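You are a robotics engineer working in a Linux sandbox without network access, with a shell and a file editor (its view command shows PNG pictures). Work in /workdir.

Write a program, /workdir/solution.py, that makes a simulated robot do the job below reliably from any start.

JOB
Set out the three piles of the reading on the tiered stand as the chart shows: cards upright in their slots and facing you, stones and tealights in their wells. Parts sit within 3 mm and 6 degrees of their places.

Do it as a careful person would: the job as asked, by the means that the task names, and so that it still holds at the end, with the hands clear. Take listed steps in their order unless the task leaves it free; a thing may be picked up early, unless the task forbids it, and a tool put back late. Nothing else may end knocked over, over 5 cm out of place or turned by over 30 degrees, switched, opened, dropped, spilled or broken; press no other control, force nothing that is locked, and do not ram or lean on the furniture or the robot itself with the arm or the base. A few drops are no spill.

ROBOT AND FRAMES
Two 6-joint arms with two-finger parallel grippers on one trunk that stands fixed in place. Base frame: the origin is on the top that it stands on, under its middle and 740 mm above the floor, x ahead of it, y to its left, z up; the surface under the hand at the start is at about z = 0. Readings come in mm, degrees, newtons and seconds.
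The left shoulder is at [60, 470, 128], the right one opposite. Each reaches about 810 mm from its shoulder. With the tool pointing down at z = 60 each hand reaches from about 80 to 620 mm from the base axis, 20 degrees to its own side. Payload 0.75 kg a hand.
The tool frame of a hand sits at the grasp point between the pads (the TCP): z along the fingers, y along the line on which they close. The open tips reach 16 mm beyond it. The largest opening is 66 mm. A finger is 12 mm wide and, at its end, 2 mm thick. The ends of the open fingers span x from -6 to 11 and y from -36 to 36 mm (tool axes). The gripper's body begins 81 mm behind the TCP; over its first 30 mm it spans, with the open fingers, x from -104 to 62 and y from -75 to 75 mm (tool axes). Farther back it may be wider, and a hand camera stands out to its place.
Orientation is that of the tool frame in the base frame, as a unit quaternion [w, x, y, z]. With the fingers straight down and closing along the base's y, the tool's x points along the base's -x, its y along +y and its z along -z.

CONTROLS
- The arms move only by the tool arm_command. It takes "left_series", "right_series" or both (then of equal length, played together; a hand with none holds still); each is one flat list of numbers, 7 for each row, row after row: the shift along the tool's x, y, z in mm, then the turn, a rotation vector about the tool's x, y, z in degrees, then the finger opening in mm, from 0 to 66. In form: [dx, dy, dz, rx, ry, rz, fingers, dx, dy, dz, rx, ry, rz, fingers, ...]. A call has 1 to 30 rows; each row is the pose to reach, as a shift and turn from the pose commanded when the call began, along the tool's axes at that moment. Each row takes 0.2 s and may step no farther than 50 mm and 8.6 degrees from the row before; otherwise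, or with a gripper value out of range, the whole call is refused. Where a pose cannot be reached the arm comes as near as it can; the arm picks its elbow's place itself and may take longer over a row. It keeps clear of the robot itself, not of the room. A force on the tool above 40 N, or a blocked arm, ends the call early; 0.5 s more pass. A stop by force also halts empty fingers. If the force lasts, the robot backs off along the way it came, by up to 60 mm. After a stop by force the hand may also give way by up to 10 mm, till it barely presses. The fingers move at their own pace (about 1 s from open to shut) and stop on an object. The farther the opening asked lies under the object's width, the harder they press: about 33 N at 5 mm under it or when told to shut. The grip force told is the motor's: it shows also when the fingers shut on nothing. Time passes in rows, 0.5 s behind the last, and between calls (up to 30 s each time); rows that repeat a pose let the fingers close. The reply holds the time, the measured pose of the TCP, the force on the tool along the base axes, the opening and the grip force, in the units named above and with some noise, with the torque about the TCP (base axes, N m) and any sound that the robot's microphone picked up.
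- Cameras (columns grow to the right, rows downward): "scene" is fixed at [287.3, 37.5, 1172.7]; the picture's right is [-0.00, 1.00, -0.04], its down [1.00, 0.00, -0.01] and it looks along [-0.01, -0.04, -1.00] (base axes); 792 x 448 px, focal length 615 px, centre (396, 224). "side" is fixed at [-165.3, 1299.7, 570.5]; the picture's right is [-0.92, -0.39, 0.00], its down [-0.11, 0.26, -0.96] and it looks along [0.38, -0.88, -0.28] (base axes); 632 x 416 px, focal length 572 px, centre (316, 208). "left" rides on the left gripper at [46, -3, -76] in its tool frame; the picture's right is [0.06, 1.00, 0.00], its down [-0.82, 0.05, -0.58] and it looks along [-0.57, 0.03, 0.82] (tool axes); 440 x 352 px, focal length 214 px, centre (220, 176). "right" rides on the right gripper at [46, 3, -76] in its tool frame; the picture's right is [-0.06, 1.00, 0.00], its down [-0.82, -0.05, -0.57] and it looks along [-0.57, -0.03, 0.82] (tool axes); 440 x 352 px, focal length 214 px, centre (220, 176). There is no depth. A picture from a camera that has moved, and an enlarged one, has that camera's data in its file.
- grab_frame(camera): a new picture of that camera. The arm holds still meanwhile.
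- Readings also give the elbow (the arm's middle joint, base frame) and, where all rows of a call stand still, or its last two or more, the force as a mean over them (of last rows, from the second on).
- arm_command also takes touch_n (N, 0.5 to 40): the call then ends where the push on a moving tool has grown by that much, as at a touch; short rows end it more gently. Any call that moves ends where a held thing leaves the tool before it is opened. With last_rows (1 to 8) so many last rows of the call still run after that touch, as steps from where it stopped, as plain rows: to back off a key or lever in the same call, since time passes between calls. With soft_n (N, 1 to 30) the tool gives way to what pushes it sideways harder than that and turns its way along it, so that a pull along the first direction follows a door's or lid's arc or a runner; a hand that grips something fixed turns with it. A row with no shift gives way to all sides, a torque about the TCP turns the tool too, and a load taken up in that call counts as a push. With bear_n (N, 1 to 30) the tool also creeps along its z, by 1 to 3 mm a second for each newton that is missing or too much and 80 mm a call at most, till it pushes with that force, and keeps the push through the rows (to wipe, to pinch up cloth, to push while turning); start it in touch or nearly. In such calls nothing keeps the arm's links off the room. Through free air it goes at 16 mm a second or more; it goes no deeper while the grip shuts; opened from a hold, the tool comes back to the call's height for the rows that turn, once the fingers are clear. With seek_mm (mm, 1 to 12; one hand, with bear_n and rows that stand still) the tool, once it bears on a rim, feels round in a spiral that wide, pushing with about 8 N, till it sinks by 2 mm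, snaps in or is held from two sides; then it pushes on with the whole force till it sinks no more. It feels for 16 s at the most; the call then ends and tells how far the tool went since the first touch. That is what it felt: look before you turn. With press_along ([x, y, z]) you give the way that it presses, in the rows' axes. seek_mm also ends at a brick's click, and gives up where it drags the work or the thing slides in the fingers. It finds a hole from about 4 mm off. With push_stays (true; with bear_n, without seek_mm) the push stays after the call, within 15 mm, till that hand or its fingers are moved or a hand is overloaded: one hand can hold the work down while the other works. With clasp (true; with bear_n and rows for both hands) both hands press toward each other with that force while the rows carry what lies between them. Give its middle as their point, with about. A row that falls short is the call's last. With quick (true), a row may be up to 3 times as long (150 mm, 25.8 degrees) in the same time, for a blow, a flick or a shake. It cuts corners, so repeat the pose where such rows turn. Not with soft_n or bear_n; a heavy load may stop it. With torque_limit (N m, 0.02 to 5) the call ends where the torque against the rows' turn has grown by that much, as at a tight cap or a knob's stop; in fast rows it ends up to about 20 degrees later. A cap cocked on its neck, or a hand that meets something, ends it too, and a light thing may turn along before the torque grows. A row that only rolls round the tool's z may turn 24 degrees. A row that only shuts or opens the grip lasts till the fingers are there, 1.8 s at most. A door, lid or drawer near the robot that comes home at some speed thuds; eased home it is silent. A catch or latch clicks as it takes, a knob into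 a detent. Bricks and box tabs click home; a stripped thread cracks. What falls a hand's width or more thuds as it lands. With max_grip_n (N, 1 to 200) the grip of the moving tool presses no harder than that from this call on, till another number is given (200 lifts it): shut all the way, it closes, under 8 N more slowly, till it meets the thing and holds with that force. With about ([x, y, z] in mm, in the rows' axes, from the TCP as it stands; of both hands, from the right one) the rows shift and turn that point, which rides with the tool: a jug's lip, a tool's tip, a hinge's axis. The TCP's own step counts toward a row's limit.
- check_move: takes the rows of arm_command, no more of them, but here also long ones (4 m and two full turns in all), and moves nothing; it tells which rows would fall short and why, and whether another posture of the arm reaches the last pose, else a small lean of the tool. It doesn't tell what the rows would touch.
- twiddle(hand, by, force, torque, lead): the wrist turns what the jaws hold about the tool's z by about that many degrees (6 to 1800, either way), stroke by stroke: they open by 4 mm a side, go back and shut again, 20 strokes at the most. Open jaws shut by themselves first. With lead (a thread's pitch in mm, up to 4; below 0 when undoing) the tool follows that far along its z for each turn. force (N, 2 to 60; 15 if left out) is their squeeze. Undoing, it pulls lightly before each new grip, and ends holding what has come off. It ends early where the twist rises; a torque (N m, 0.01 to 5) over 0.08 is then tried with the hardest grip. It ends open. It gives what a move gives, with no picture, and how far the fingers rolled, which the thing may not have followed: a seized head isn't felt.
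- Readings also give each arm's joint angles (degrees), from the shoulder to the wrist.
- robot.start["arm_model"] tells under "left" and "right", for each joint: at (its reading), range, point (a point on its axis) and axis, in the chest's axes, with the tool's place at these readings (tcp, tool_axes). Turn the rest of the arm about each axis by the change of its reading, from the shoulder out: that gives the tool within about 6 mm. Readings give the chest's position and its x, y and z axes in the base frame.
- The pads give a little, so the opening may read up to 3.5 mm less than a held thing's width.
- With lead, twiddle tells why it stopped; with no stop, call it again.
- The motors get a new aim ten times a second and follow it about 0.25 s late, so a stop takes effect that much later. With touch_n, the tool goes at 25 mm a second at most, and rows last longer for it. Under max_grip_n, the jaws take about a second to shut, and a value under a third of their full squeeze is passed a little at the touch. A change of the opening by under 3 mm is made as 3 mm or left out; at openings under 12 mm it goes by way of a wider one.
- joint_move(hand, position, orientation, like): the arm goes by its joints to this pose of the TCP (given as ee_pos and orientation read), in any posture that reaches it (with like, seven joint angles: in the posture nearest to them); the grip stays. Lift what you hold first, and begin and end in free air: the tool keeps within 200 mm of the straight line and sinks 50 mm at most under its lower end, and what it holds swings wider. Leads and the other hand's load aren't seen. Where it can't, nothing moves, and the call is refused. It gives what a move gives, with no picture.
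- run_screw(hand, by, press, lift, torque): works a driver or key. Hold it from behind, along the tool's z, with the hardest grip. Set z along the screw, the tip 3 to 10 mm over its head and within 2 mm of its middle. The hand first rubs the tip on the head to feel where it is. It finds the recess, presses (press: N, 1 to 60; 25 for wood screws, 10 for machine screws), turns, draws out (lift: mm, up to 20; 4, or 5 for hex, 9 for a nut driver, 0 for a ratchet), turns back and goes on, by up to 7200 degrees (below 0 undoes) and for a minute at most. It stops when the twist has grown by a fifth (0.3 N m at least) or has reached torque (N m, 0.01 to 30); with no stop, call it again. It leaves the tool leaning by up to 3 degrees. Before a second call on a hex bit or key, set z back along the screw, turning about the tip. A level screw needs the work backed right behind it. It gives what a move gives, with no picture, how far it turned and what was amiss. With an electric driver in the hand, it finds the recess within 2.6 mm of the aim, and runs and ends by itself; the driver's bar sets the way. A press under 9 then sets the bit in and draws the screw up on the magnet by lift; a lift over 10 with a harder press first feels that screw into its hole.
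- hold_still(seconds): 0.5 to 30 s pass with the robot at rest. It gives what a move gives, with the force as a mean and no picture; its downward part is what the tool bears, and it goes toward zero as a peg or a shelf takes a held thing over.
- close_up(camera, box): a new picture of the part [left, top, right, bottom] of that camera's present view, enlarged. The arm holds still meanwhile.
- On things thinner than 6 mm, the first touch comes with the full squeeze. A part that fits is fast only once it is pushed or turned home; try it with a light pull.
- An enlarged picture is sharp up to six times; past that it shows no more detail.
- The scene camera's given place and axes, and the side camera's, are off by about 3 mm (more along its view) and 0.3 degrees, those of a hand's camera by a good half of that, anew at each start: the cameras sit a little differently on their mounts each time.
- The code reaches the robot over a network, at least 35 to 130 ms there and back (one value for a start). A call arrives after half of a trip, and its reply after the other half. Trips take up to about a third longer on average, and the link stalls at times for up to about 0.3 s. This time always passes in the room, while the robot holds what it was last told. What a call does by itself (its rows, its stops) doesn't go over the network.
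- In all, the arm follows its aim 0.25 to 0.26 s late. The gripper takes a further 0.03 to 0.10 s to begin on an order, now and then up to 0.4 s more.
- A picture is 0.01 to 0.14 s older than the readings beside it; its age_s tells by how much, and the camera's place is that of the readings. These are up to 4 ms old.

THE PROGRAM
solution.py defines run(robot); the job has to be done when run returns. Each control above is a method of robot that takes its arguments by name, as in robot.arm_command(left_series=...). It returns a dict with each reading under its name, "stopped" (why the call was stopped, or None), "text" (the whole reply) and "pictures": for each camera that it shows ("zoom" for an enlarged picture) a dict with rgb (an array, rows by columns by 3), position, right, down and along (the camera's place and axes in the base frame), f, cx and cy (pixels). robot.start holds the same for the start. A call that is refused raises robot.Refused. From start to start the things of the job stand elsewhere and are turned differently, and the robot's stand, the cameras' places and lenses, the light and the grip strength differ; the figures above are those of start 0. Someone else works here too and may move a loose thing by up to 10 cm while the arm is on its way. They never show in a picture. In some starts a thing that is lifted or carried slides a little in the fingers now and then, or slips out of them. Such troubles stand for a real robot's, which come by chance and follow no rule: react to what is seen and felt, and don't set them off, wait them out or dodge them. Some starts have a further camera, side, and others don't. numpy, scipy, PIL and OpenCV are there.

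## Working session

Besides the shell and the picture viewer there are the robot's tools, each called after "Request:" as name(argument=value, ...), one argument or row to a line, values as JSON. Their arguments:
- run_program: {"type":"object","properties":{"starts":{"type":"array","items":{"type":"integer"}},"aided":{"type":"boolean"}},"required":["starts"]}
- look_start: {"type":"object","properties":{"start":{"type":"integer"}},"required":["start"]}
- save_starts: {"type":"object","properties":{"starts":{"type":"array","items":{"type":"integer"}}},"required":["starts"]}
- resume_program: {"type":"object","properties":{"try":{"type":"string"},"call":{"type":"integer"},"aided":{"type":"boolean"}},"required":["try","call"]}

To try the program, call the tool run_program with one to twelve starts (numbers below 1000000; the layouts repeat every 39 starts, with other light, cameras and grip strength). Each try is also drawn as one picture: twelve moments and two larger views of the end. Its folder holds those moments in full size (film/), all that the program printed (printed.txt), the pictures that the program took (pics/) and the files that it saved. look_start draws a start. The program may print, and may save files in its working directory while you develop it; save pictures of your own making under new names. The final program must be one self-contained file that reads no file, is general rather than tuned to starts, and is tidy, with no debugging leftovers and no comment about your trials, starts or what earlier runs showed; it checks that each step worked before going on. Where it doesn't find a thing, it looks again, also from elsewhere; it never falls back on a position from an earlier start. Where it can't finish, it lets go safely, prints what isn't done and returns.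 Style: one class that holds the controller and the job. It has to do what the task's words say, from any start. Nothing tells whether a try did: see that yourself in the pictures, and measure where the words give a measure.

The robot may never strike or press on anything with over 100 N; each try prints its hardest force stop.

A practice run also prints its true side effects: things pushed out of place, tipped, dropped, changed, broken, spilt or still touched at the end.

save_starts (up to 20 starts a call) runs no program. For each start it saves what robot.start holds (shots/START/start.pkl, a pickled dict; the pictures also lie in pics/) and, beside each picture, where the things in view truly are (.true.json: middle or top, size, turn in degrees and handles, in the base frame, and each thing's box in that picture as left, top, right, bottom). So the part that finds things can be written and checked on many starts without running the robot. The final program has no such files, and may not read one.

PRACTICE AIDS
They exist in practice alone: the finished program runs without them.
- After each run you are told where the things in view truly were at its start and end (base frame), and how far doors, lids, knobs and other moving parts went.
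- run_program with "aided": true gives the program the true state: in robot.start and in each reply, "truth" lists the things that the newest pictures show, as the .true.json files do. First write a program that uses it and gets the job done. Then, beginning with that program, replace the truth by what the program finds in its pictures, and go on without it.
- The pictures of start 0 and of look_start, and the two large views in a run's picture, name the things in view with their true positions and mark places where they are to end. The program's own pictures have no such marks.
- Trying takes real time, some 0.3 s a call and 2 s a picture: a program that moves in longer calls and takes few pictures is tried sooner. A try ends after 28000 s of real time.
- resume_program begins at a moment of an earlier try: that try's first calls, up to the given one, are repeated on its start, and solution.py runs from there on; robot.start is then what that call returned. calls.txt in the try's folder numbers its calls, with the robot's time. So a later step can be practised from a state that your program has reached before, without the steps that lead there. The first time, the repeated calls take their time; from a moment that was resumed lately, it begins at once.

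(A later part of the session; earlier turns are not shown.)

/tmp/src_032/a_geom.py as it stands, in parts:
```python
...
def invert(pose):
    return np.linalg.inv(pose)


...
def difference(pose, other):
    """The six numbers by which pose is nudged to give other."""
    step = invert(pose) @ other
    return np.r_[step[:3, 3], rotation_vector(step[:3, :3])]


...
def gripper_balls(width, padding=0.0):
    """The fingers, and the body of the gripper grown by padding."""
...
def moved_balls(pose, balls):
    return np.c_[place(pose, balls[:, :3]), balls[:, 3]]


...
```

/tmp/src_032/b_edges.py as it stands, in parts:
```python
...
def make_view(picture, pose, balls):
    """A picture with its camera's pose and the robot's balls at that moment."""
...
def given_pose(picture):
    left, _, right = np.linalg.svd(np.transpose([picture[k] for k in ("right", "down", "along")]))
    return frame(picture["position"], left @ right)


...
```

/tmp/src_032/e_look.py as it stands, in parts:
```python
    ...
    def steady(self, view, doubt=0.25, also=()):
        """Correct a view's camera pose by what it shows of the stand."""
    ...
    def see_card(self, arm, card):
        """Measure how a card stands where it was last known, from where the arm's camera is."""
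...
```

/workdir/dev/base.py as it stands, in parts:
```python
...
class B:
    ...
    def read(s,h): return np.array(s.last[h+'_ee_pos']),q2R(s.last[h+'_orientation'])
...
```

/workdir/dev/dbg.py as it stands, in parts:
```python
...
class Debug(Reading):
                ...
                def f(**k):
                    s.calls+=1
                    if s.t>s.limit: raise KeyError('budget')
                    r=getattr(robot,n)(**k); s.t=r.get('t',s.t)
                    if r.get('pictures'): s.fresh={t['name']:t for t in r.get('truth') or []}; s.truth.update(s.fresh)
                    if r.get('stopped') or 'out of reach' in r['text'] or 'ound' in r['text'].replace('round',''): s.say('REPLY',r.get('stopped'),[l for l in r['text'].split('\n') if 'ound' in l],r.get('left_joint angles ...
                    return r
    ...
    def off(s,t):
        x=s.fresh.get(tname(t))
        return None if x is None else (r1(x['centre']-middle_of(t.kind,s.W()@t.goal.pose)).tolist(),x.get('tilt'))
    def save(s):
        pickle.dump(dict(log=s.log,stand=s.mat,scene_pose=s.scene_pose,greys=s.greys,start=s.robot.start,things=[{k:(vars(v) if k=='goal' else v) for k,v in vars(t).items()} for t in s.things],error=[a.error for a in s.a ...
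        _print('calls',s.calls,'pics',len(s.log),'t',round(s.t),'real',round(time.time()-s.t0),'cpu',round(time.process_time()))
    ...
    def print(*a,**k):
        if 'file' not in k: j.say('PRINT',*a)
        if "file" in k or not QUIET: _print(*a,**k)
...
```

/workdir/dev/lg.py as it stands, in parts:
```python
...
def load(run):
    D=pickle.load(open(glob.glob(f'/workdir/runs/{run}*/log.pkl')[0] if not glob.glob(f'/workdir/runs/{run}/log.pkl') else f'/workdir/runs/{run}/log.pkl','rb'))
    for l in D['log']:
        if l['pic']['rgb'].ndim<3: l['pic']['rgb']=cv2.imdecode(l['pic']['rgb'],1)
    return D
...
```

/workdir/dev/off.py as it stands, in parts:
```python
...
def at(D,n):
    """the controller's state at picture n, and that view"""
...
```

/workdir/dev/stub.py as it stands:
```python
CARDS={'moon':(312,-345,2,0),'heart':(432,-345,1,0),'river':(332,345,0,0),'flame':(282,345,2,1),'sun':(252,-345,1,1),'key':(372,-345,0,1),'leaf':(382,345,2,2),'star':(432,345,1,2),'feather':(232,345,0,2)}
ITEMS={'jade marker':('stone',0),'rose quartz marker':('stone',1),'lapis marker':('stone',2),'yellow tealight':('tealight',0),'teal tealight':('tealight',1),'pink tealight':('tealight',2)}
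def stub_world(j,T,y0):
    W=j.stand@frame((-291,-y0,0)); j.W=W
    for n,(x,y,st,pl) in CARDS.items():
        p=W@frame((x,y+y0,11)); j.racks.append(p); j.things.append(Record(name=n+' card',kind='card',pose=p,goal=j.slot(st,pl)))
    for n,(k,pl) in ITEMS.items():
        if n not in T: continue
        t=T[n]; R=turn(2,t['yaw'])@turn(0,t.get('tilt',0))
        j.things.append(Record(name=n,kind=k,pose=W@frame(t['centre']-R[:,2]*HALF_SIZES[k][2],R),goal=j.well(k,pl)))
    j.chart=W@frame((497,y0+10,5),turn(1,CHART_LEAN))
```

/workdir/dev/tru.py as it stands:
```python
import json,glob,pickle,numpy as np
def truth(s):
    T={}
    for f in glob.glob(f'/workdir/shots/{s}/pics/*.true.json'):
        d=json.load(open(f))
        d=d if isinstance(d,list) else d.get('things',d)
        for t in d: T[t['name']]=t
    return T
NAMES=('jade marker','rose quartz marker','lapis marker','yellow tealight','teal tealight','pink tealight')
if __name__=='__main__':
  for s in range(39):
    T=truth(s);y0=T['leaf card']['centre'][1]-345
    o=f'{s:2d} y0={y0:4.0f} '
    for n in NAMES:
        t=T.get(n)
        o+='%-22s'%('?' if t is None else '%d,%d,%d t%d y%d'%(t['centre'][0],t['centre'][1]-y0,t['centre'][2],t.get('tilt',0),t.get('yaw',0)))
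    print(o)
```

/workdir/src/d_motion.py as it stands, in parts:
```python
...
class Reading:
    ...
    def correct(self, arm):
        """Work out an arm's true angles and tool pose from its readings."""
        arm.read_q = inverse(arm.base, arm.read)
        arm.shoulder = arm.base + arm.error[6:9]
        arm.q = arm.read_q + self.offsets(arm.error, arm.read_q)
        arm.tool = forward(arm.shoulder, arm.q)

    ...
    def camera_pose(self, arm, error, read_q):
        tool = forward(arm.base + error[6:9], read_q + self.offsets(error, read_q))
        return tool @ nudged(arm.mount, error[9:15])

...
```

```bash
cd /workdir; show(){ echo "=== $1 $2"; awk -v n="$2" '/== plan/{on=($0 ~ n" card")} on' runs/$1/notes.txt | grep -E "plan|seated|toss|DONE|off true|PRINT" | cut -c1-230; }; show 031_start105 key; show 031_start96 flame; show 031_start98 sun
```

```text
=== 031_start105 key
[622 t=950 p138] == plan key card right 0.1 goal z [0.0, 0.17, -0.98] at [ 373.6 -338.    81.6] off [  85.9 -344.2   -6.4]
[649 t=998 p142]   seated 14.2/1.1 12.9/3.4 7.9/1.9 4.0/1.4 -1.4/-0.6 -1.7/2.6 -1.6/6.0 [0.6 0.8 2.8 0.5 2.4] pad 6.0
[655 t=1003 p143]   toss 12.0 tip -3.8 w 18.0 lean -2.4 true ([-2.8, 1.1, 0.0], 3)
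[657 t=1005 p144]   off true ([-2.8, 1.1, 0.0], 3)
[657 t=1005 p144] == plan key card right 0.4 goal z [0.04, 0.17, -0.98] at [284.6   9.2  87.1] off [-3.2  3.  -0.9]
[698 t=1058 p149]   seated 14.2/1.5 13.3/4.0 13.0/7.2 18.9/0.9 15.2/0.7 12.1/1.1 9.8/2.4 7.1/3.0 1.9/1.2 -1.7/1.1 -1.8/4.5 [ 1.   3.1 -1.8  0.8  2.1] pad 5.8
[703 t=1062 p150]   toss 12.0 tip -3.4 w 18.0 lean -0.9 true ([-0.7, 1.2, 0.0], 1)
[705 t=1064 p151]   off true ([-0.7, 1.2, 0.0], 1)
[705 t=1064 p151] == plan key card right 0.2 goal z [0.01, 0.17, -0.98] at [286.6  10.1  86.9] off [-1.   4.  -1.1]
[735 t=1106 p155]   seated 15.2/0.9 12.4/1.6 12.0/4.7 9.4/5.5 6.2/5.7 3.1/6.1 0.5/6.9 -1.7/8.2 -1.7/11.8 [-0.4  5.4 -1.6  1.8  2. ] pad 4.1
[740 t=1111 p156]   toss 12.0 tip -2.9 w 18.0 lean -0.7 true ([-0.8, 1.3, 0.0], 1)
[742 t=1113 p157]   off true ([-0.8, 1.3, 0.0], 1)
[742 t=1113 p157] == plan key card right 0.2 goal z [0.01, 0.17, -0.98] at [286.6   9.3  87.1] off [-1.1  3.2 -0.9]
[770 t=1154 p161]   seated 11.9/-2.9 11.6/0.2 10.7/2.8 6.7/2.2 1.8/0.8 0.4/2.8 -1.8/4.2 -2.1/7.4 [ 0.7  1.3 -2.   0.7  2.3] pad 5.7
[775 t=1158 p162]   toss 12.0 tip -2.6 w 18.0 lean -0.6 true ([-0.8, -0.7, 0.0], 1)
[777 t=1160 p163]   off true ([-0.8, -0.7, 0.0], 1)
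[777 t=1160 p163] == plan key card left 0.2 goal z [0.01, -0.17, -0.98] at [286.8   7.4  87.3] off [-0.9  1.3 -0.7]
[820 t=1219 p168]   seated 17.3/3.1 14.7/4.0 14.5/7.2 16.5/-1.3 14.9/0.6 11.6/0.8 9.7/2.4 3.2/-0.8 0.8/0.2 -0.5/2.3 -1.1/5.2 [-0.5 -2.3  1.3 -0.7  2.1] pad 4.2
[826 t=1224 p169]   toss 12.0 tip -2.9 w 18.0 lean -0.3 true ([-0.8, 0.9, 0.0], 1)
[828 t=1226 p170]   off true ([-0.8, 0.9, 0.0], 1)
[828 t=1226 p170] == DONE key card [ 0.2 -0.9 -0.1] 0.3 true ([-0.8, 0.9, 0.0], 1)
=== 031_start96 flame
[504 t=834 p123] == plan flame card left 1.0 goal z [0.01, -0.5, -0.87] at [288.  343.5  82.1] off [-87.5 344.8 -55.9]
[532 t=882 p127]   seated 16.3/-0.6 12.0/-1.4 9.0/-0.9 4.5/-2.0 3.7/0.7 0.8/1.2 0.6/4.5 [-1.8 -1.1  0.7 -0.4  2.3] pad 3.3
[537 t=886 p128]   toss 12.0 tip -2.2 w 18.2 lean -0.6 true ([-1.0, 0.0, 0.0], 1)
[539 t=888 p129]   off true ([-1.0, 0.0, 0.0], 1)
[539 t=888 p129] == plan flame card right 1.0 goal z [0.01, 0.5, -0.87] at [374.8  -1.  138.3] off [-0.8  0.3  0.3]
[566 t=933 p133]   seated 19.1/2.4 14.1/0.9 11.6/1.9 7.6/1.3 1.6/-1.1 0.6/1.2 0.6/5.0 [-2.1  1.4  0.8  0.4  2.3] pad 3.1
[572 t=938 p134]   toss 12.0 tip -3.4 w 17.9 lean -0.7 true ([-0.9, 1.0, 0.0], 1)
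[574 t=940 p135]   off true ([-0.9, 1.0, 0.0], 1)
[574 t=940 p135] == plan flame card right 1.0 goal z [0.02, 0.5, -0.87] at [374.3   0.2 138. ] off [-1.2  1.4  0. ]
[601 t=983 p139]   seated 16.1/1.0 14.1/2.5 13.8/5.7 6.6/1.9 4.3/3.0 0.7/2.9 0.2/6.0 [-1.1  2.6  0.7  0.9  2.1] pad 3.5
[607 t=988 p140]   toss 12.0 tip -2.6 w 17.9 lean -3.1 true ([-3.9, 1.0, 0.0], 3)
[609 t=991 p141]   off true ([-3.9, 1.0, 0.0], 3)
[609 t=991 p141] == plan flame card right 1.3 goal z [0.05, 0.5, -0.86] at [371.7   0.5 138. ] off [-3.9  1.7  0. ]
[650 t=1046 p146]   seated 20.4/4.5 15.9/3.4 14.9/6.0 14.4/8.9 20.7/0.5 18.0/1.3 13.3/0.1 9.3/-0.4 6.0/-0.3 1.2/-1.8 0.8/1.5 0.7/5.0 [-0.2  1.1  0.8  0.4  2.2] pad 4.7
[658 t=1053 p147]   toss 12.0 tip -2.3 w 17.9 lean -0.4 true ([-0.9, -0.0, 0.0], 0)
[660 t=1055 p148]   off true ([-0.9, -0.0, 0.0], 0)
[660 t=1055 p148] == plan flame card right 0.9 goal z [0.01, 0.5, -0.87] at [374.6  -0.8 138. ] off [-1.   0.4  0. ]
[688 t=1100 p152]   seated 21.1/2.0 15.1/-0.5 12.1/0.0 8.5/-0.1 6.8/1.6 1.9/0.2 0.3/2.1 0.1/5.7 [-1.   2.   0.8  0.7  1.7] pad 2.8
[694 t=1105 p153]   toss 12.0 tip -4.0 w 17.9 lean -3.1 true ([-3.9, 0.9, 0.0], 3)
[696 t=1107 p154]   off true ([-3.9, 0.9, 0.0], 3)
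[696 t=1107 p154] == plan flame card right 1.3 goal z [0.05, 0.5, -0.86] at [371.8  -0.4 138.3] off [-3.7  0.7  0.3]
[723 t=1150 p158]   seated 15.9/1.1 14.3/3.0 14.1/6.2 8.2/3.9 5.6/4.7 0.6/2.9 0.4/6.2 [-0.8  3.4  0.5  1.1  1.9] pad 3.5
[728 t=1154 p159]   toss 12.0 tip -3.0 w 17.9 lean 0.3 true ([-0.9, 1.0, 0.0], 0)
[730 t=1156 p160]   off true ([-0.9, 1.0, 0.0], 0)
=== 031_start98 sun
[558 t=875 p130] == plan sun card right 0.5 goal z [0.0, 0.34, -0.94] at [ 250.2 -347.    81.8] off [ -77.1 -344.8  -31.2]
[587 t=922 p134]   seated 15.8/0.7 13.2/1.6 10.2/2.1 5.3/0.7 1.1/-0.2 1.1/3.3 0.4/6.2 [-0.3  1.3  2.3  0.5  2.1] pad 4.3
[595 t=929 p135]   toss 12.0 tip -2.5 w 18.1 lean -2.1 true ([-2.9, 1.0, -0.0], 2)
[597 t=931 p136]   off true ([-2.9, 1.0, -0.0], 2)
[597 t=931 p136] == plan sun card left 0.7 goal z [0.04, -0.34, -0.94] at [324.6  -1.7 113.3] off [-2.6  0.5  0.3]
[626 t=978 p140]   seated 20.3/1.1 16.9/1.3 13.5/1.4 10.2/1.5 6.7/1.6 2.9/1.0 0.9/2.5 1.0/6.2 [-0.2 -3.3  1.  -1.   2.1] pad 4.5
[632 t=983 p141]   toss 12.0 tip -3.4 w 18.1 lean -0.9 true ([-1.9, -1.1, -0.0], 1)
[634 t=985 p142]   off true ([-1.9, -1.1, -0.0], 1)
[634 t=985 p142] == plan sun card left 0.5 goal z [0.02, -0.34, -0.94] at [326.   -4.1 112.9] off [-1.2 -2.1 -0.1]
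[663 t=1033 p146]   seated 13.8/-0.7 9.3/-1.7 9.3/1.9 7.5/3.3 2.9/2.2 1.4/4.2 1.2/7.6 [-0.8 -4.   1.2 -1.2  2.6] pad 4.9
[668 t=1038 p147]   toss 12.0 tip -2.7 w 18.1 lean -0.6 true ([-0.8, -1.2, -0.0], 1)
[670 t=1040 p148]   off true ([-0.8, -1.2, -0.0], 1)
[670 t=1040 p148] == plan sun card left 0.5 goal z [0.01, -0.34, -0.94] at [326.5  -4.2 113.1] off [-0.7 -2.2  0.1]
[698 t=1088 p152]   seated 17.7/0.6 17.2/3.6 13.1/3.0 11.0/4.4 6.2/3.0 1.1/1.1 0.8/4.1 [-0.8 -2.8  0.9 -0.7  2. ] pad 3.8
[706 t=1094 p153]   toss 12.0 tip -1.9 w 18.1 lean 0.5 true ([0.2, -0.2, -0.0], 0)
[708 t=1097 p154]   off true ([0.2, -0.2, -0.0], 0)
[708 t=1097 p154] == DONE sun card [ 0.4 -0.5  0. ] 0.5 true ([0.2, -0.2, -0.0], 0)
```

```bash
cd /workdir; show(){ echo "=== $1 $2"; awk -v n="$2" '/== plan/{on=($0 ~ n" card")} on' runs/$1/notes.txt | grep -E "plan|seated|toss|DONE|off true|PRINT" | cut -c1-230; }; show 033_start1007 key; show 033_start1008 flame
```

```text
=== 033_start1007 key
[695 t=1081 p156] == plan key card right 0.2 goal z [0.0, 0.17, -0.98] at [ 371.2 -344.6   81.9] off [  83.7 -345.9   -6.1]
[723 t=1131 p160]   seated 12.1/0.3 8.4/0.1 7.4/2.5 1.6/0.1 0.6/2.5 -0.6/4.9 [ 0.7  0.2 -0.8  0.4  1.9] pad 4.9
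[731 t=1138 p161]   toss 12.0 tip -3.4 w 18.0 lean -0.4 true ([-0.9, 0.1, 0.0], 1)
[733 t=1140 p162]   off true ([-0.9, 0.1, 0.0], 1)
[733 t=1140 p162] == plan key card left 0.1 goal z [0.01, -0.17, -0.98] at [287.2   1.1  88. ] off [-0.4 -0.3 -0. ]
[811 t=1234 p172]   seated 14.8/-0.4 14.5/2.8 14.4/6.2 14.2/9.5 14.6/-0.0 13.9/2.8 13.7/6.1 13.4/9.3 15.4/0.6 13.9/2.6 13.5/5.8 13.3/9.1 14.8/-2.0 14.7/1.4 14.7/4.9 14.6/8.3 19.3/2.1 14.6/0.9 12.3/2.1 9.1/2.4 5.2/1.9 1.7/1.8 -0.9/
[816 t=1239 p173]   toss 12.0 tip -3.3 w 18.0 lean -0.8 true ([-0.9, 0.0, 0.0], 1)
[818 t=1241 p174]   off true ([-0.9, 0.0, 0.0], 1)
[818 t=1241 p174] == plan key card left 0.2 goal z [0.01, -0.17, -0.98] at [286.6   1.1  87.8] off [-0.9 -0.3 -0.2]
[897 t=1336 p184]   seated 14.3/1.7 14.3/5.2 13.8/8.2 15.3/-0.4 14.8/2.7 14.5/5.9 14.4/9.3 16.2/1.7 14.5/3.5 13.9/6.4 13.6/9.6 15.8/-0.4 14.9/2.2 14.8/5.6 14.8/9.1 17.0/-1.1 15.2/0.6 14.0/2.9 9.6/2.0 6.9/2.8 4.0/3.3 1.4/4.2 -0.3/5
[903 t=1341 p185]   toss 12.0 tip -3.3 w 17.8 lean -1.4 true ([-1.9, 1.1, 0.0], 1)
[905 t=1343 p186]   off true ([-1.9, 1.1, 0.0], 1)
[905 t=1343 p186] == plan key card right 0.3 goal z [0.03, 0.17, -0.98] at [286.    1.8  88. ] off [-1.5  0.4  0. ]
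[936 t=1392 p190]   seated 18.8/0.4 15.7/0.7 14.2/2.8 12.0/4.1 9.6/5.2 7.2/6.2 1.3/3.7 0.2/6.1 [-0.2  2.6  0.2  1.   1.9] pad 4.2
[942 t=1398 p191]   toss 12.0 tip -3.1 w 17.8 lean 0.5 true ([-0.9, 1.3, 0.0], 0)
[944 t=1400 p192]   off true ([-0.9, 1.3, 0.0], 0)
[944 t=1400 p192] == DONE key card [ 0.6  0.9 -0.1] 0.5 true ([-0.9, 1.3, 0.0], 0)
=== 033_start1008 flame
[545 t=868 p131] == plan flame card left 1.0 goal z [0.01, -0.5, -0.87] at [279.6 339.1  81.8] off [-90.7 345.5 -56.2]
[575 t=918 p135]   seated 16.0/-0.5 14.5/1.6 10.6/1.2 7.0/1.0 5.8/3.5 2.1/3.1 2.0/6.3 [-1.3  0.5  2.2 -0.3  2.5] pad 4.2
[582 t=924 p136]   toss 12.0 tip -2.9 w 18.1 lean -0.4 true ([-0.9, 0.7, -0.0], 1)
[584 t=926 p137]   off true ([-0.9, 0.7, -0.0], 1)
[584 t=926 p137] == plan flame card left 0.9 goal z [0.01, -0.5, -0.87] at [370.   -4.3 138.8] off [-0.3  2.1  0.8]
[613 t=977 p141]   seated 20.1/1.8 16.9/2.1 15.6/4.3 10.0/2.2 5.1/0.8 4.0/3.1 2.5/5.1 2.6/8.7 [-1.2 -1.3  2.7 -0.7  2.4] pad 4.1
[619 t=982 p142]   toss 12.0 tip -3.0 w 18.1 lean -0.6 true ([-1.9, -0.6, -0.0], 1)
[621 t=984 p143]   off true ([-1.9, -0.6, -0.0], 1)
[621 t=984 p143] == plan flame card left 1.0 goal z [0.02, -0.5, -0.87] at [369.8  -5.4 138.9] off [-0.5  0.7  0.9]
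[649 t=1033 p147]   seated 17.2/-0.7 13.0/-1.3 8.1/-2.7 7.0/-0.4 2.3/-1.7 1.9/1.2 1.4/4.2 [-0.7 -2.3  1.5 -0.9  2.5] pad 4.8
[657 t=1040 p148]   toss 12.0 tip -3.8 w 18.1 lean -0.1 true ([-0.9, -1.7, -0.0], 1)
[659 t=1042 p149]   off true ([-0.9, -1.7, -0.0], 1)
[659 t=1042 p149] == DONE flame card [-0.2  0.6  0.9] 0.3 true ([-0.9, -1.7, -0.0], 1)
[848 t=1463 p192] == plan flame card left 1.1 goal z [-0.07, -0.5, -0.86] at [375.9  -6.8 137.6] off [ 5.6 -0.7 -0.4]
[876 t=1500 p196]   seated 17.2/0.8 13.5/0.6 7.9/-1.5 2.5/-3.5 2.8/0.1 1.8/2.4 1.7/6.1 [-1.3 -2.5  1.8 -0.9  1.7] pad 2.5
[882 t=1505 p197]   toss 12.0 tip -2.3 w 17.9 lean 0.2 true ([-0.9, 0.3, 0.0], 0)
[884 t=1507 p198]   off true ([-0.9, 0.3, 0.0], 0)
[884 t=1507 p198] == DONE flame card [0.4 0.6 0.4] 0.0 true ([-0.9, 0.3, 0.0], 0)
[891 t=1524 p201] == DONE rose quartz marker [ 0.3  0.  -0.1] 0.8 true ([-0.2, -0.4, 0.0], 0)
[896 t=1538 p203] == DONE teal tealight [ 0.4  0.5 -1.3] 0.3 true ([-0.2, -0.5, 0.5], 0)
[901 t=1552 p205] == DONE jade marker [ 0.7  1.4 -1.2] 1.7 true ([-0.1, 0.6, 0.0], 0)
[901 t=1552 p205] == DONE yellow tealight [-0.1 -0.5 -0. ] 0.3 true ([-1.2, -1.5, 0.5], 0)
[906 t=1564 p207] == DONE pink tealight [0.2 1.5 1.3] 0.6 true ([-0.3, 0.5, 0.5], 0)
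[910 t=1572 p209] == DONE lapis marker [-0.4 -0.3  0.4] 0.5 true ([-0.3, -1.4, -0.0], 0)
[913 t=1580 p210] == DONE moon card [0.1 1.4 0.1] 0.1 true ([0.2, 0.5, 0.0], 0)
[916 t=1586 p211] == DONE leaf card [-0.6  0.8  0.4] 0.3 true ([-1.0, 0.5, -0.0], 0)
[919 t=1593 p212] == DONE heart card [-0.1  1.  -0.2] 0.0 true ([-0.8, 0.5, 0.0], 0)
[922 t=1600 p213] == DONE star card [ 0.  -0.2  0. ] 0.1 true ([-1.0, -0.5, -0.0], 0)
[924 t=1602 p214] == DONE feather card [0.2 1.5 0.1] 0.3 true ([0.0, 0.6, -0.0], 0)
[927 t=1610 p215] == DONE sun card [-0.6  1.5 -0.4] 0.1 true ([-0.9, 0.5, 0.0], 0)
[929 t=1611 p216] == DONE key card [-0.4  0.6 -0.8] 0.0 true ([0.1, -1.4, 0.0], 0)
[931 t=1613 p217] == DONE river card [-0.1 -0.8 -0.2] 0.0 true ([-0.8, -1.4, 0.0], 0)
[937 t=1738 p218] == DONE flame card [-0.4  0.4  0. ] 0.2 true ([-0.9, 0.5, 0.0], 0)
[938 t=1743 p218] PRINT The reading is set out.
```

```bash
cd /workdir; python3 - <<'E'
import re
L=[l.split() for l in open('runs/032_start1001/calls.txt')]
import os,glob
pics={int(os.path.basename(p).split('_')[0]):os.path.basename(p) for p in glob.glob('runs/032_start1001/pics/*.png')}
out=[]
for l in L:
    n=int(l[0])
    if n>=1330 and l[3] in('grab_frame','close_up','hold_still','joint_move'):
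        out.append(f"{n}@{float(l[1]):.0f}:{pics.get(n,l[3]).split('_')[-1][:-4] if n in pics else l[3]}")
print(' '.join(out))
E
cat dev/off.py
```

```text
1330@2312:grab_frame 1336@2322:right 1340@2333:grab_frame 1342@2334:grab_frame 1360@2354:right 1362@2356:right 1366@2371:left 1368@2376:close_up 1370@2380:close_up 1373@2390:zoom 1375@2393:close_up 1379@2409:right 1381@2413:close_up 1383@2417:close_up 1385@2420:close_up 1387@2424:grab_frame 1389@2426:grab_frame 1391@2427:grab_frame 1393@2430:grab_frame 1397@2442:grab_frame 1399@2444:grab_frame 1402@2452:left 1404@2453:grab_frame 1407@2461:grab_frame 1413@2474:close_up 1417@2484:grab_frame 1419@2486:grab_frame 1437@2505:grab_frame 1439@2507:zoom 1443@2520:zoom 1449@2531:close_up 1453@2541:grab_frame 1455@2543:grab_frame 1473@2560:grab_frame 1475@2563:right 1479@2575:grab_frame 1486@2587:zoom 1490@2597:grab_frame 1492@2599:grab_frame 1509@2617:grab_frame 1511@2619:right 1515@2633:grab_frame 1522@2644:close_up 1526@2654:grab_frame 1528@2656:grab_frame 1544@2673:grab_frame 1546@2675:grab_frame 1550@2688:grab_frame 1557@2699:close_up 1561@2710:grab_frame 1563@2711:grab_frame 1582@2731:grab_frame 1584@2733:right 1588@2746:grab_frame 1596@2758:close_up 1600@2768:grab_frame 1602@2770:grab_frame 1623@2791:grab_frame 1625@2793:left 1629@2807:close_up 1631@2811:close_up 1633@2814:close_up 1636@2823:right 1638@2827:right 1641@2835:close_up 1643@2838:close_up 1645@2842:grab_frame 1647@2843:grab_frame 1649@2846:grab_frame 1651@2849:grab_frame 1654@2857:grab_frame 1656@2858:grab_frame 1659@2866:right 1661@2868:grab_frame 1664@2875:grab_frame 1672@2890:zoom 1676@2900:right 1678@2901:right 1696@2921:grab_frame 1698@2923:grab_frame 1702@2936:grab_frame 1710@2948:close_up 1714@2958:zoom 1716@2960:grab_frame 1736@2980:grab_frame 1738@2982:grab_frame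 1742@2995:grab_frame 1748@3006:zoom 1752@3016:grab_frame 1754@3017:grab_frame 1775@3038:right 1777@3040:grab_frame 1781@3053:grab_frame 1788@3065:close_up 1792@3075:grab_frame 1794@3077:grab_frame 1813@3096:right 1815@3099:right 1819@3111:left 1825@3122:zoom 1829@3132:right 1831@3134:right 1849@3153:grab_frame 1851@3155:grab_frame 1855@3168:grab_frame 1862@3179:close_up 1865@3184:grab_frame 1867@3186:grab_frame 1884@3204:grab_frame 1886@3206:grab_frame 1889@3214:close_up 1891@3219:right 1893@3222:right 1896@3232:close_up 1898@3236:close_up 1901@3245:close_up 1903@3250:zoom 1905@3253:grab_frame 1907@3256:right 1909@3258:right 1911@3262:grab_frame 1914@3269:grab_frame 1916@3271:grab_frame 1919@3279:grab_frame 1921@3280:grab_frame
import sys,pickle,time,glob; sys.path.insert(0,'/workdir/dev')
exec(''.join(open(f).read() for f in sorted(glob.glob('/workdir/src/[a-z]_*.py'))));exec(open('/workdir/dev/stub.py').read())
from tru import truth
from lg import *
np.set_printoptions(suppress=True,precision=2,linewidth=200)
BE=back_edges()
def offline(s):
    j=Reading(Record(start=pickle.load(open(f'/workdir/shots/{s}/start.pkl','rb'))));T=truth(s);y0=T['leaf card']['centre'][1]-345
    j.stand=j.mat=frame((291,y0,0));stub_world(j,T,y0);j.surveyed=True
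    for t in j.things: t.exact=True;t.done=False;t.false_leads=[]
    for a in j.arms: a.q=np.array([-8.0*a.side,-28,105,0,100,-8.0*a.side]);a.goal=a.q;a.tool=forward(a.shoulder,a.q)
    return j
def at(D,n):
    """the controller's state at picture n, and that view"""
    j=Reading(Record(start=D['start']));l=D['log'][n];j.mat=D['stand'];j.stand=l.get('stand',j.mat);j.chart=l['chart'];j.racks=l['racks'];j.greys=D.get('greys',{});j.scene_pose=D.get('scene_pose');j.surveyed=True
    j.things=[]
    for t,u in zip(l['things'],D['things']):
        r=Record(**{**u,**t});r.goal=Record(**u['goal']);r.false_leads=[];r.fallen=False;r.back_edges=BE;j.things.append(r)
    for a,x in zip(j.arms,l['arms']):
        a.error=x['error'];a.read=forward(a.base,x['read_q']);a.width=x['width'];j.correct(a);a.goal=a.q;a.grip=x['grip'];a.held=next((t for t in j.things if t.name==x['held']),None)
    v=make_view(l['pic'],l['pose'],l['balls'].astype(float));v.camera=l['camera'];v.tag=l['tag'];v.l=l;v.truth=l.get('truth');v.zoom=v.f/D['start']['pictures'][v.camera]['f']
    return j,v
def euler(p): return Rotation.from_matrix(p[:3,:3]).as_euler('ZYX',degrees=True)
def draw(v,P,col=(255,0,0),im=None):
    im=np.clip(v.rgb*1.3,0,255).astype(np.uint8) if im is None else im
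    for p in project(v,P): cv2.circle(im,tuple(np.clip(p*4,-9999,9999).round().astype(int).tolist()),3,col,-1,shift=2)
    return im
exec(open('/workdir/dev/dbg.py').read().split('class Debug')[0])
np.set_printoptions(suppress=True,precision=2,linewidth=200)
```

```bash
cd /workdir; python3 - <<'E'
from PIL import Image, ImageDraw
import glob
ns=[1475,1511,1584,1625,1775,1813,1815,1819,1829,1831,1891,1893]
W=Image.new('RGB',(440*4,352*3))
for i,n in enumerate(ns):
    p=glob.glob(f'runs/032_start1001/pics/{n}_*.png')[0]
    im=Image.open(p).convert('RGB').resize((440,352)); ImageDraw.Draw(im).text((5,5),p.split('/')[-1],fill=(255,0,0))
    W.paste(im,(440*(i%4),352*(i//4)))
W.save('view/m.png')
E
```

```text
(no output)
```

View /workdir/view/m.png

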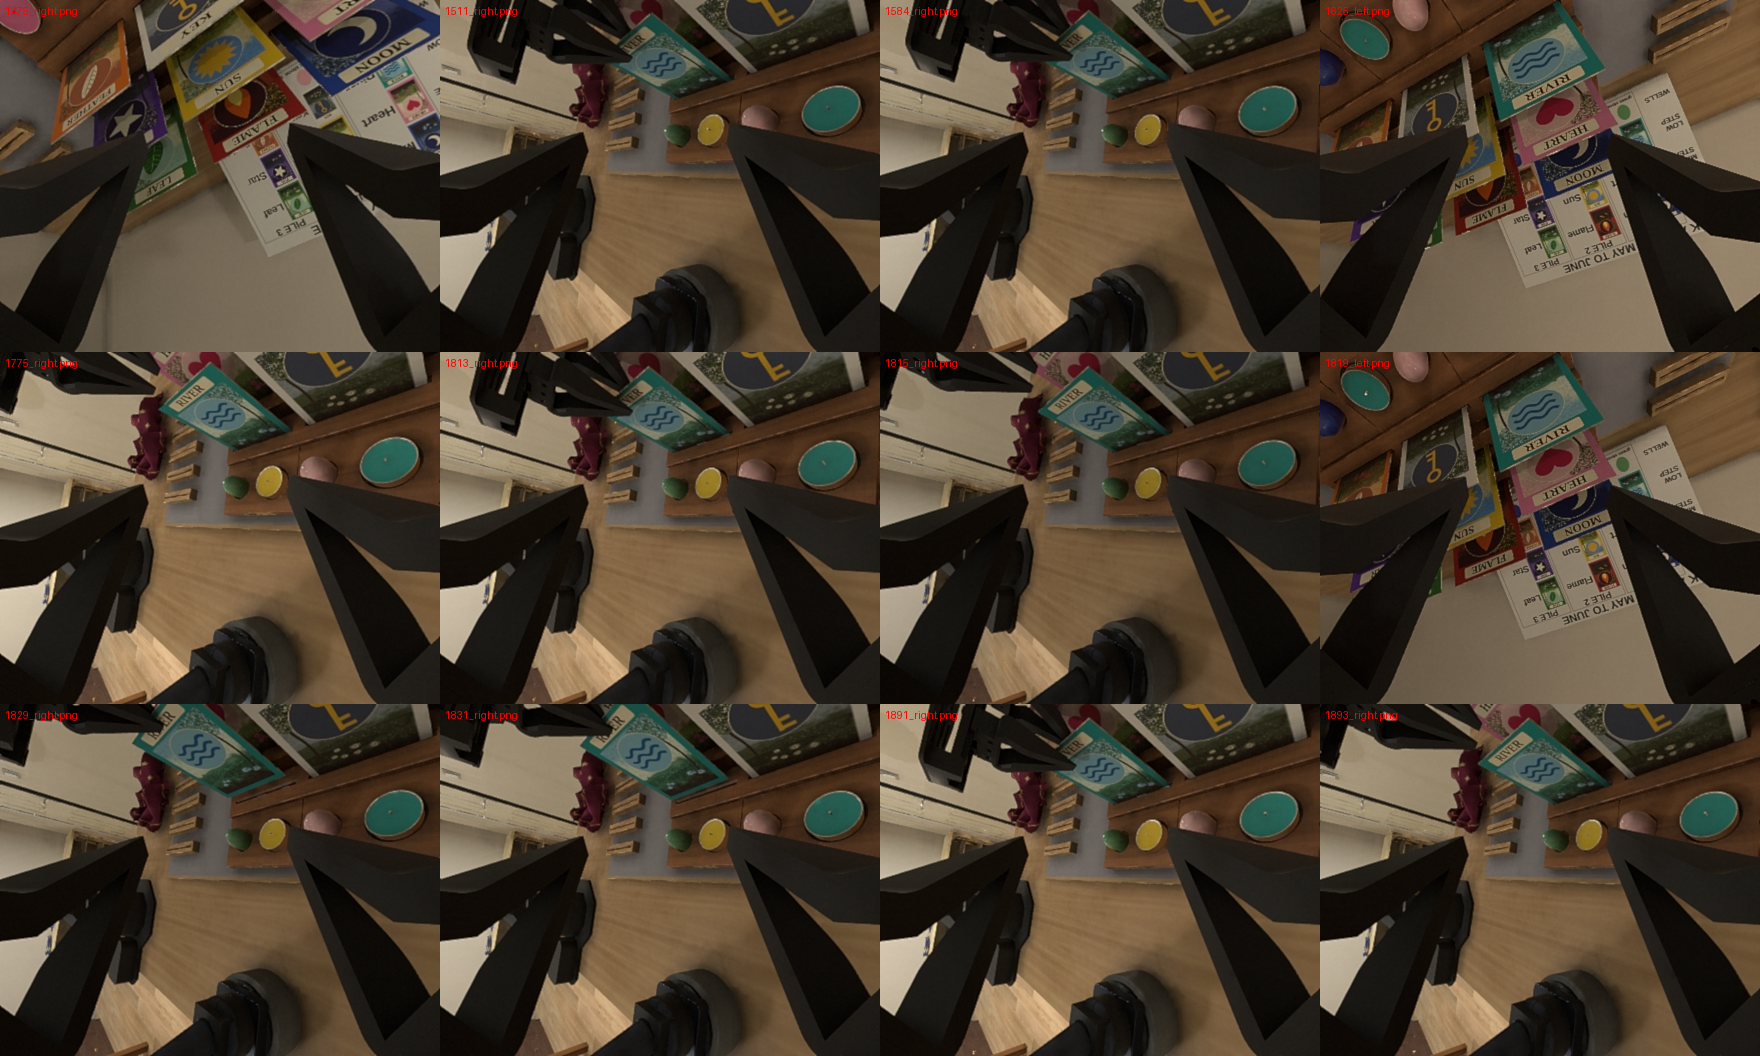

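```bash
cd /workdir; cat runs/032_start1001/pics/1775_right.json; echo; cat > dev/t60.py <<'E'
exec(open('/workdir/dev/off.py').read())
import json,os
from PIL import Image
def rerun(run,dbg,card_name,lo,hi):
    D=load(dbg); j,v=at(D,len(D['log'])-1)
    card=next(t for t in j.things if card_name in t.name)
    for p in sorted(glob.glob(f'/workdir/runs/{run}/pics/*_[lr]*.png'),key=lambda p:int(os.path.basename(p).split('_')[0])):
        n=int(os.path.basename(p).split('_')[0]); cam=os.path.basename(p).split('_')[1][:-4]
        if not lo<=n<=hi: continue
        m=json.load(open(p[:-3]+'json')); pic=dict(m); pic['rgb']=np.array(Image.open(p).convert('RGB'))
        arm=j.arms[cam=='right']; arm.read=given_pose(pic)@invert(arm.mount); j.correct(arm)
        v=make_view(pic,j.camera_pose(arm,arm.error,arm.read_q),moved_balls(arm.tool,gripper_balls(66.))); v.camera=cam
        res=[]
        for st in (0,1):
            if st:
                before=v.pose.copy(); f=j.steady(v,1.0); res.append(('steady',f.count,round(f.share,2),difference(before,v.pose).round(1).tolist()))
            card.pose=card.goal.pose.copy(); j.look=lambda a:v; j.see_card(arm,card)
            res.append(difference(card.goal.pose,card.pose)[[0,1,2,4]].round(2).tolist() if card.exact else None)
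        print(n,cam,res)
if __name__=='__main__': rerun('032_start1001','033_start1001','low card of pile 1',1330,1922)
E
python3 dev/t60.py
```

```text
{"position": [136.9, -168.8, 247.8], "right": [0.1193, -0.6522, -0.7486], "down": [-0.9901, -0.0218, -0.1388], "along": [0.0742, 0.7577, -0.6484], "f": 213.8, "cx": 220.0, "cy": 176.0, "age_s": 0.092}
1336 right [None, ('steady', np.int64(64), np.float64(0.81), [2.2, -1.4, 0.6, -0.1, -0.7, -0.1]), None]
1338 right [None, ('steady', np.int64(61), np.float64(0.75), [3.4, -1.8, 1.3, -0.2, -0.9, -0.2]), None]
1360 right [[-0.75, -2.02, -0.85, -0.02], ('steady', np.int64(62), np.float64(0.7), [2.5, -2.9, 1.1, -0.4, -0.8, -0.1]), [-0.46, 0.16, -0.93, 0.49]]
1362 right [[-0.71, -1.99, -1.0, 0.03], ('steady', np.int64(64), np.float64(0.7), [3.7, -3.4, 1.1, -0.5, -1.0, -0.1]), [-0.5, 0.13, -1.14, 0.58]]
1366 left [[-0.72, -0.26, -0.49, 0.62], ('steady', np.int64(17), np.float64(0.5), [1.0, -1.2, -2.5, -0.4, 0.1, 0.3]), [-0.4, 1.62, 0.24, 0.33]]
1377 right [None, ('steady', np.int64(65), np.float64(0.81), [2.1, -2.5, 1.6, -0.2, -0.8, -0.1]), None]
1379 right [None, ('steady', np.int64(68), np.float64(0.75), [3.8, -3.7, 0.7, -0.5, -1.1, -0.0]), None]
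1396 right [[-0.71, -1.27, -0.95, -0.16], ('steady', np.int64(61), np.float64(0.65), [2.0, -2.8, -0.2, -0.5, -0.7, -0.0]), [-0.59, 0.8, -0.79, 0.45]]
1398 right [[-0.68, -1.13, -1.06, -0.1], ('steady', np.int64(59), np.float64(0.67), [3.5, -2.6, 0.9, -0.4, -0.9, -0.3]), [-0.5, 0.86, -1.05, 0.28]]
1402 left [[-1.4, 1.69, -0.69, 0.58], ('steady', np.int64(26), np.float64(0.65), [0.8, 0.8, -0.0, 0.0, -0.0, 0.1]), [-0.91, 2.33, -0.21, 0.7]]
1412 right [None, ('steady', np.int64(58), np.float64(0.7), [0.5, -1.1, 1.8, -0.1, -0.5, -0.1]), None]
1414 right [None, ('steady', np.int64(59), np.float64(0.68), [2.4, -1.8, 1.4, -0.2, -0.8, -0.2]), None]
1433 right [[-0.78, -2.17, -1.0, -1.38], ('steady', np.int64(62), np.float64(0.74), [3.3, -3.2, 1.1, -0.4, -0.9, -0.2]), [-0.32, 0.02, -0.94, -0.87]]
1435 right [[-0.77, -2.15, -1.08, -1.35], ('steady', np.int64(56), np.float64(0.79), [3.6, -3.8, -0.8, -0.5, -1.0, 0.0]), [-0.26, -0.67, -0.83, -0.5]]
1460 right [None, ('steady', np.int64(62), np.float64(0.79), [-0.4, -1.7, -1.0, -0.2, -0.0, -0.2]), None]
1462 right [None, ('steady', np.int64(51), np.float64(0.89), [2.0, -2.8, -2.7, -0.4, -0.3, -0.2]), None]
1464 right [None, ('steady', np.int64(34), np.float64(0.54), [-2.2, 2.8, -0.5, 0.2, 0.1, 0.2]), None]
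1466 right [None, ('steady', np.int64(32), np.float64(0.5), [-7.7, -1.5, -0.9, -0.3, -0.2, 0.0]), None]
1470 left [[-0.77, -0.04, -0.09, -0.75], ('steady', np.int64(24), np.float64(0.63), [-0.6, 0.0, 0.4, -0.5, 0.2, -0.3]), [0.16, 1.3, 0.06, -0.53]]
1472 left [[-0.81, 0.7, -0.19, -0.7], ('steady', np.int64(36), np.float64(0.62), [-0.3, -1.5, 0.0, -0.6, 0.1, -0.2]), [0.3, 1.2, 0.03, -0.84]]
1475 right [None, ('steady', np.int64(13), np.float64(0.38), [-0.0, 0.0, -0.0, 0.0, -0.0, 0.0]), None]
1477 right [None, ('steady', np.int64(25), np.float64(0.32), [-0.0, -0.0, -0.0, 0.0, 0.0, 0.0]), None]
1480 left [[-0.53, 0.62, -0.57, -0.71], ('steady', np.int64(26), np.float64(0.7), [-1.2, -0.9, 0.7, -0.4, 0.4, 0.1]), [0.59, 1.63, -0.49, -0.86]]
1491 right [None, ('steady', np.int64(61), np.float64(0.76), [2.7, -2.3, 0.2, -0.2, -0.8, -0.1]), None]
1493 right [None, ('steady', np.int64(62), np.float64(0.72), [2.3, -1.8, 1.7, -0.1, -0.7, -0.1]), None]
1511 right [[-0.8, -1.36, -0.97, -0.05], ('steady', np.int64(59), np.float64(0.72), [2.4, -2.0, 1.3, -0.2, -0.8, -0.2]), [-0.5, 0.92, -0.85, 0.28]]
1513 right [[-0.83, -1.4, -1.05, -0.05], ('steady', np.int64(55), np.float64(0.67), [2.6, -2.6, 1.1, -0.4, -0.8, -0.2]), [-0.57, 1.0, -1.06, 0.37]]
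1517 left [[-1.27, 1.67, -0.7, 0.58], ('steady', np.int64(26), np.float64(0.57), [-2.2, 1.5, -2.2, -0.3, 0.2, 0.6]), [-0.44, 1.15, 0.61, 0.47]]
1527 right [None, ('steady', np.int64(63), np.float64(0.78), [2.0, -1.1, 1.4, -0.1, -0.7, -0.2]), None]
1529 right [None, ('steady', np.int64(63), np.float64(0.76), [1.8, -1.4, 1.5, -0.1, -0.7, -0.2]), None]
1547 right [[-0.76, -1.93, -0.8, -0.91], ('steady', np.int64(62), np.float64(0.74), [1.6, -2.8, 1.3, -0.4, -0.6, -0.0]), [-0.45, 0.15, -0.83, -0.47]]
1549 right [[-0.67, -1.74, -0.94, -0.87], ('steady', np.int64(61), np.float64(0.73), [3.0, -2.4, 1.4, -0.3, -0.8, -0.2]), [-0.33, 0.14, -1.09, -0.48]]
1553 left [[-1.43, 0.8, -0.71, -0.28], ('steady', np.int64(14), np.float64(0.64), [0.7, 0.5, 1.3, -0.0, 0.2, -0.0]), [0.26, 1.58, -0.36, -0.29]]
1564 right [None, ('steady', np.int64(59), np.float64(0.73), [-0.0, -0.9, 0.3, 0.0, -0.5, -0.0]), None]
1566 right [None, ('steady', np.int64(66), np.float64(0.71), [3.1, -2.6, 1.2, -0.3, -0.9, -0.2]), None]
1584 right [[-0.63, -3.09, -1.01, -0.07], ('steady', np.int64(62), np.float64(0.76), [3.4, -4.0, 0.6, -0.6, -1.0, -0.1]), [-0.59, -1.01, -1.19, 0.63]]
1586 right [[-0.64, -3.0, -1.12, -0.05], ('steady', np.int64(57), np.float64(0.78), [3.2, -3.3, -0.6, -0.5, -1.0, 0.0]), [-0.52, -1.47, -0.96, 0.72]]
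1590 left [[-1.25, 0.24, -0.66, 0.53], ('steady', np.int64(39), np.float64(0.41), [-0.0, 0.0, -0.0, -0.0, 0.0, 0.0]), [-1.25, 0.24, -0.66, 0.53]]
1601 right [None, ('steady', np.int64(63), np.float64(0.79), [1.8, -1.6, 1.8, 0.0, -0.6, -0.1]), None]
1603 right [None, ('steady', np.int64(58), np.float64(0.72), [2.0, -1.4, 0.2, -0.1, -0.7, -0.1]), None]
1619 right [[-0.8, -1.45, -1.01, -0.16], ('steady', np.int64(60), np.float64(0.7), [1.8, -2.0, 1.0, -0.3, -0.7, -0.2]), [-0.5, 1.02, -0.87, 0.19]]
1621 right [[-0.78, -1.33, -1.11, -0.1], ('steady', np.int64(61), np.float64(0.69), [3.2, -2.7, 1.0, -0.4, -0.9, -0.2]), [-0.51, 0.86, -1.17, 0.36]]
1625 left [[-1.44, 1.23, -0.8, 0.54], ('steady', np.int64(25), np.float64(0.6), [-2.2, 1.8, -2.1, -0.3, 0.3, 0.7]), [-0.37, 1.03, 0.64, 0.46]]
1636 right [None, ('steady', np.int64(62), np.float64(0.78), [2.8, -2.5, 1.8, -0.2, -0.9, -0.1]), None]
1638 right [None, ('steady', np.int64(60), np.float64(0.76), [2.1, -2.5, 1.2, -0.2, -0.8, -0.1]), None]
1657 right [[-0.85, -1.64, -1.05, -0.04], ('steady', np.int64(63), np.float64(0.76), [2.1, -2.6, 1.6, -0.3, -0.7, -0.2]), [-0.46, 0.86, -0.95, 0.32]]
1659 right [[-0.9, -1.59, -1.1, -0.01], ('steady', np.int64(61), np.float64(0.82), [0.4, -2.0, 0.2, -0.2, -0.5, 0.0]), [-0.52, 0.46, -0.54, 0.48]]
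1663 left [[-1.31, 1.62, -0.6, 0.63], ('steady', np.int64(39), np.float64(0.42), [-0.0, 0.0, -0.0, 0.0, 0.0, -0.0]), [-1.31, 1.62, -0.6, 0.63]]
1676 right [None, ('steady', np.int64(74), np.float64(0.76), [2.2, -2.6, 1.7, -0.2, -0.8, -0.1]), None]
1678 right [None, ('steady', np.int64(65), np.float64(0.76), [2.5, -1.6, 1.4, -0.1, -0.8, -0.2]), None]
1699 right [[-0.92, -1.41, -1.01, -0.02], ('steady', np.int64(61), np.float64(0.74), [1.8, -2.6, 1.1, -0.3, -0.7, -0.2]), [-0.43, 0.93, -0.79, 0.33]]
1701 right [[-0.9, -1.26, -1.15, -0.01], ('steady', np.int64(63), np.float64(0.58), [0.8, -2.3, 1.0, -0.3, -0.5, -0.1]), [-0.49, 1.17, -0.72, 0.35]]
1721 right [None, ('steady', np.int64(2), np.float64(0.22), [0.0, 0.0, 0.0, -0.0, -0.0, -0.0]), None]
1723 right [None, ('steady', np.int64(15), np.float64(0.42), [0.0, 0.0, -0.0, -0.0, 0.0, 0.0]), None]
1725 right [[-0.12, 0.19, -0.05, -0.94], ('steady', np.int64(52), np.float64(0.57), [2.8, 1.4, 2.9, 0.3, -0.2, -0.2]), [0.02, -0.25, -0.02, -0.85]]
1727 right [None, ('steady', np.int64(26), np.float64(0.63), [-1.2, 0.2, 0.1, -0.3, -0.0, -0.1]), None]
1730 left [[-0.71, 0.86, -0.03, 0.47], ('steady', np.int64(32), np.float64(0.73), [-0.1, 0.6, -1.3, -0.5, 0.0, -0.5]), [0.25, 1.85, 0.07, 0.53]]
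1732 left [[-0.97, 1.27, -0.32, 0.61], ('steady', np.int64(38), np.float64(0.68), [-1.9, -2.3, 0.4, -0.8, 0.5, -0.1]), [-0.15, 1.99, -0.27, 0.75]]
1735 right [None, ('steady', np.int64(21), np.float64(0.4), [0.0, -0.0, 0.0, 0.0, -0.0, -0.0]), None]
1737 right [[-0.07, 0.95, 0.01, -0.49], ('steady', np.int64(59), np.float64(0.59), [-3.3, -1.6, 1.9, -0.5, 0.1, -0.0]), [0.06, -3.16, -0.14, -0.99]]
1740 left [[-0.91, 1.47, -0.65, 0.7], ('steady', np.int64(35), np.float64(0.59), [-0.1, -2.5, -0.0, -0.6, 0.0, 0.1]), [0.15, 2.08, -0.8, 0.18]]
1753 right [None, ('steady', np.int64(61), np.float64(0.75), [1.5, -2.2, 1.5, -0.2, -0.7, -0.0]), None]
1755 right [None, ('steady', np.int64(58), np.float64(0.72), [2.3, -1.9, 1.6, -0.1, -0.8, -0.2]), None]
1773 right [[-0.75, -2.45, -1.01, 0.01], ('steady', np.int64(58), np.float64(0.7), [1.2, -1.6, 1.5, -0.1, -0.6, -0.2]), [-0.31, -0.09, -0.82, 0.25]]
1775 right [[-0.72, -2.5, -0.98, -0.0], ('steady', np.int64(62), np.float64(0.73), [1.8, -2.4, 1.1, -0.3, -0.7, -0.1]), [-0.38, -0.08, -0.98, 0.39]]
1779 left [[-1.27, 0.4, -0.67, 0.66], ('steady', np.int64(17), np.float64(0.49), [1.5, -2.1, -1.8, -0.7, -0.1, -0.1]), [-0.55, 1.02, -0.19, 0.23]]
1791 right [None, ('steady', np.int64(63), np.float64(0.8), [3.0, -2.8, 1.1, -0.3, -0.9, -0.1]), None]
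1793 right [None, ('steady', np.int64(62), np.float64(0.73), [2.9, -2.0, 1.5, -0.2, -0.8, -0.2]), None]
1813 right [[-0.9, -1.28, -0.94, 0.03], ('steady', np.int64(64), np.float64(0.67), [2.1, -2.8, 0.5, -0.4, -0.7, -0.1]), [-0.66, 0.97, -0.84, 0.55]]
1815 right [[-0.84, -1.19, -1.03, 0.06], ('steady', np.int64(57), np.float64(0.66), [0.1, -1.0, 0.3, -0.1, -0.4, -0.1]), [-0.57, 1.08, -0.42, 0.3]]
1819 left [[-1.17, 1.7, -0.57, 0.66], ('steady', np.int64(17), np.float64(0.45), [0.0, 0.0, 0.0, 0.0, -0.0, 0.0]), [-1.17, 1.7, -0.57, 0.66]]
1829 right [None, ('steady', np.int64(58), np.float64(0.72), [3.3, -2.9, 0.1, -0.4, -1.0, -0.0]), None]
1831 right [None, ('steady', np.int64(62), np.float64(0.79), [1.7, -1.4, 1.6, -0.1, -0.7, -0.2]), None]
1852 right [[-1.06, -2.34, -1.2, -0.0], ('steady', np.int64(60), np.float64(0.72), [3.5, -3.1, 1.4, -0.3, -1.0, -0.3]), [-0.56, -0.18, -1.15, 0.48]]
1854 right [[-1.0, -2.33, -1.17, -0.02], ('steady', np.int64(61), np.float64(0.73), [2.4, -2.5, 1.5, -0.3, -0.8, -0.2]), [-0.37, -0.05, -1.13, 0.34]]
1859 left [[-1.44, 0.64, -0.76, 0.61], ('steady', np.int64(11), np.float64(0.55), [0.0, 0.0, -0.0, 0.0, 0.0, -0.0]), [-1.44, 0.64, -0.76, 0.61]]
1870 right [None, ('steady', np.int64(61), np.float64(0.77), [1.0, -1.5, 1.6, -0.1, -0.6, -0.1]), None]
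1872 right [None, ('steady', np.int64(60), np.float64(0.75), [3.3, -1.6, 0.5, -0.2, -0.9, -0.3]), None]
1891 right [[-0.96, -1.42, -0.98, -0.13], ('steady', np.int64(56), np.float64(0.59), [0.4, -1.9, 1.0, -0.3, -0.5, -0.1]), [-0.69, 1.27, -0.6, 0.2]]
1893 right [[-0.86, -1.32, -1.11, -0.11], ('steady', np.int64(48), np.float64(0.65), [1.5, -1.9, -1.1, -0.3, -0.7, -0.1]), [-0.69, 0.55, -0.36, 0.46]]
1897 left [[-1.46, 1.74, -0.79, 0.54], ('steady', np.int64(28), np.float64(0.62), [-2.3, 0.4, -2.6, -0.4, 0.4, 0.4]), [-0.89, 1.45, 0.46, 0.19]]
1907 right [None, ('steady', np.int64(62), np.float64(0.72), [2.0, -1.4, 2.0, -0.1, -0.7, -0.3]), None]
1909 right [None, ('steady', np.int64(62), np.float64(0.71), [2.5, -1.9, 1.4, -0.2, -0.8, -0.1]), None]
```

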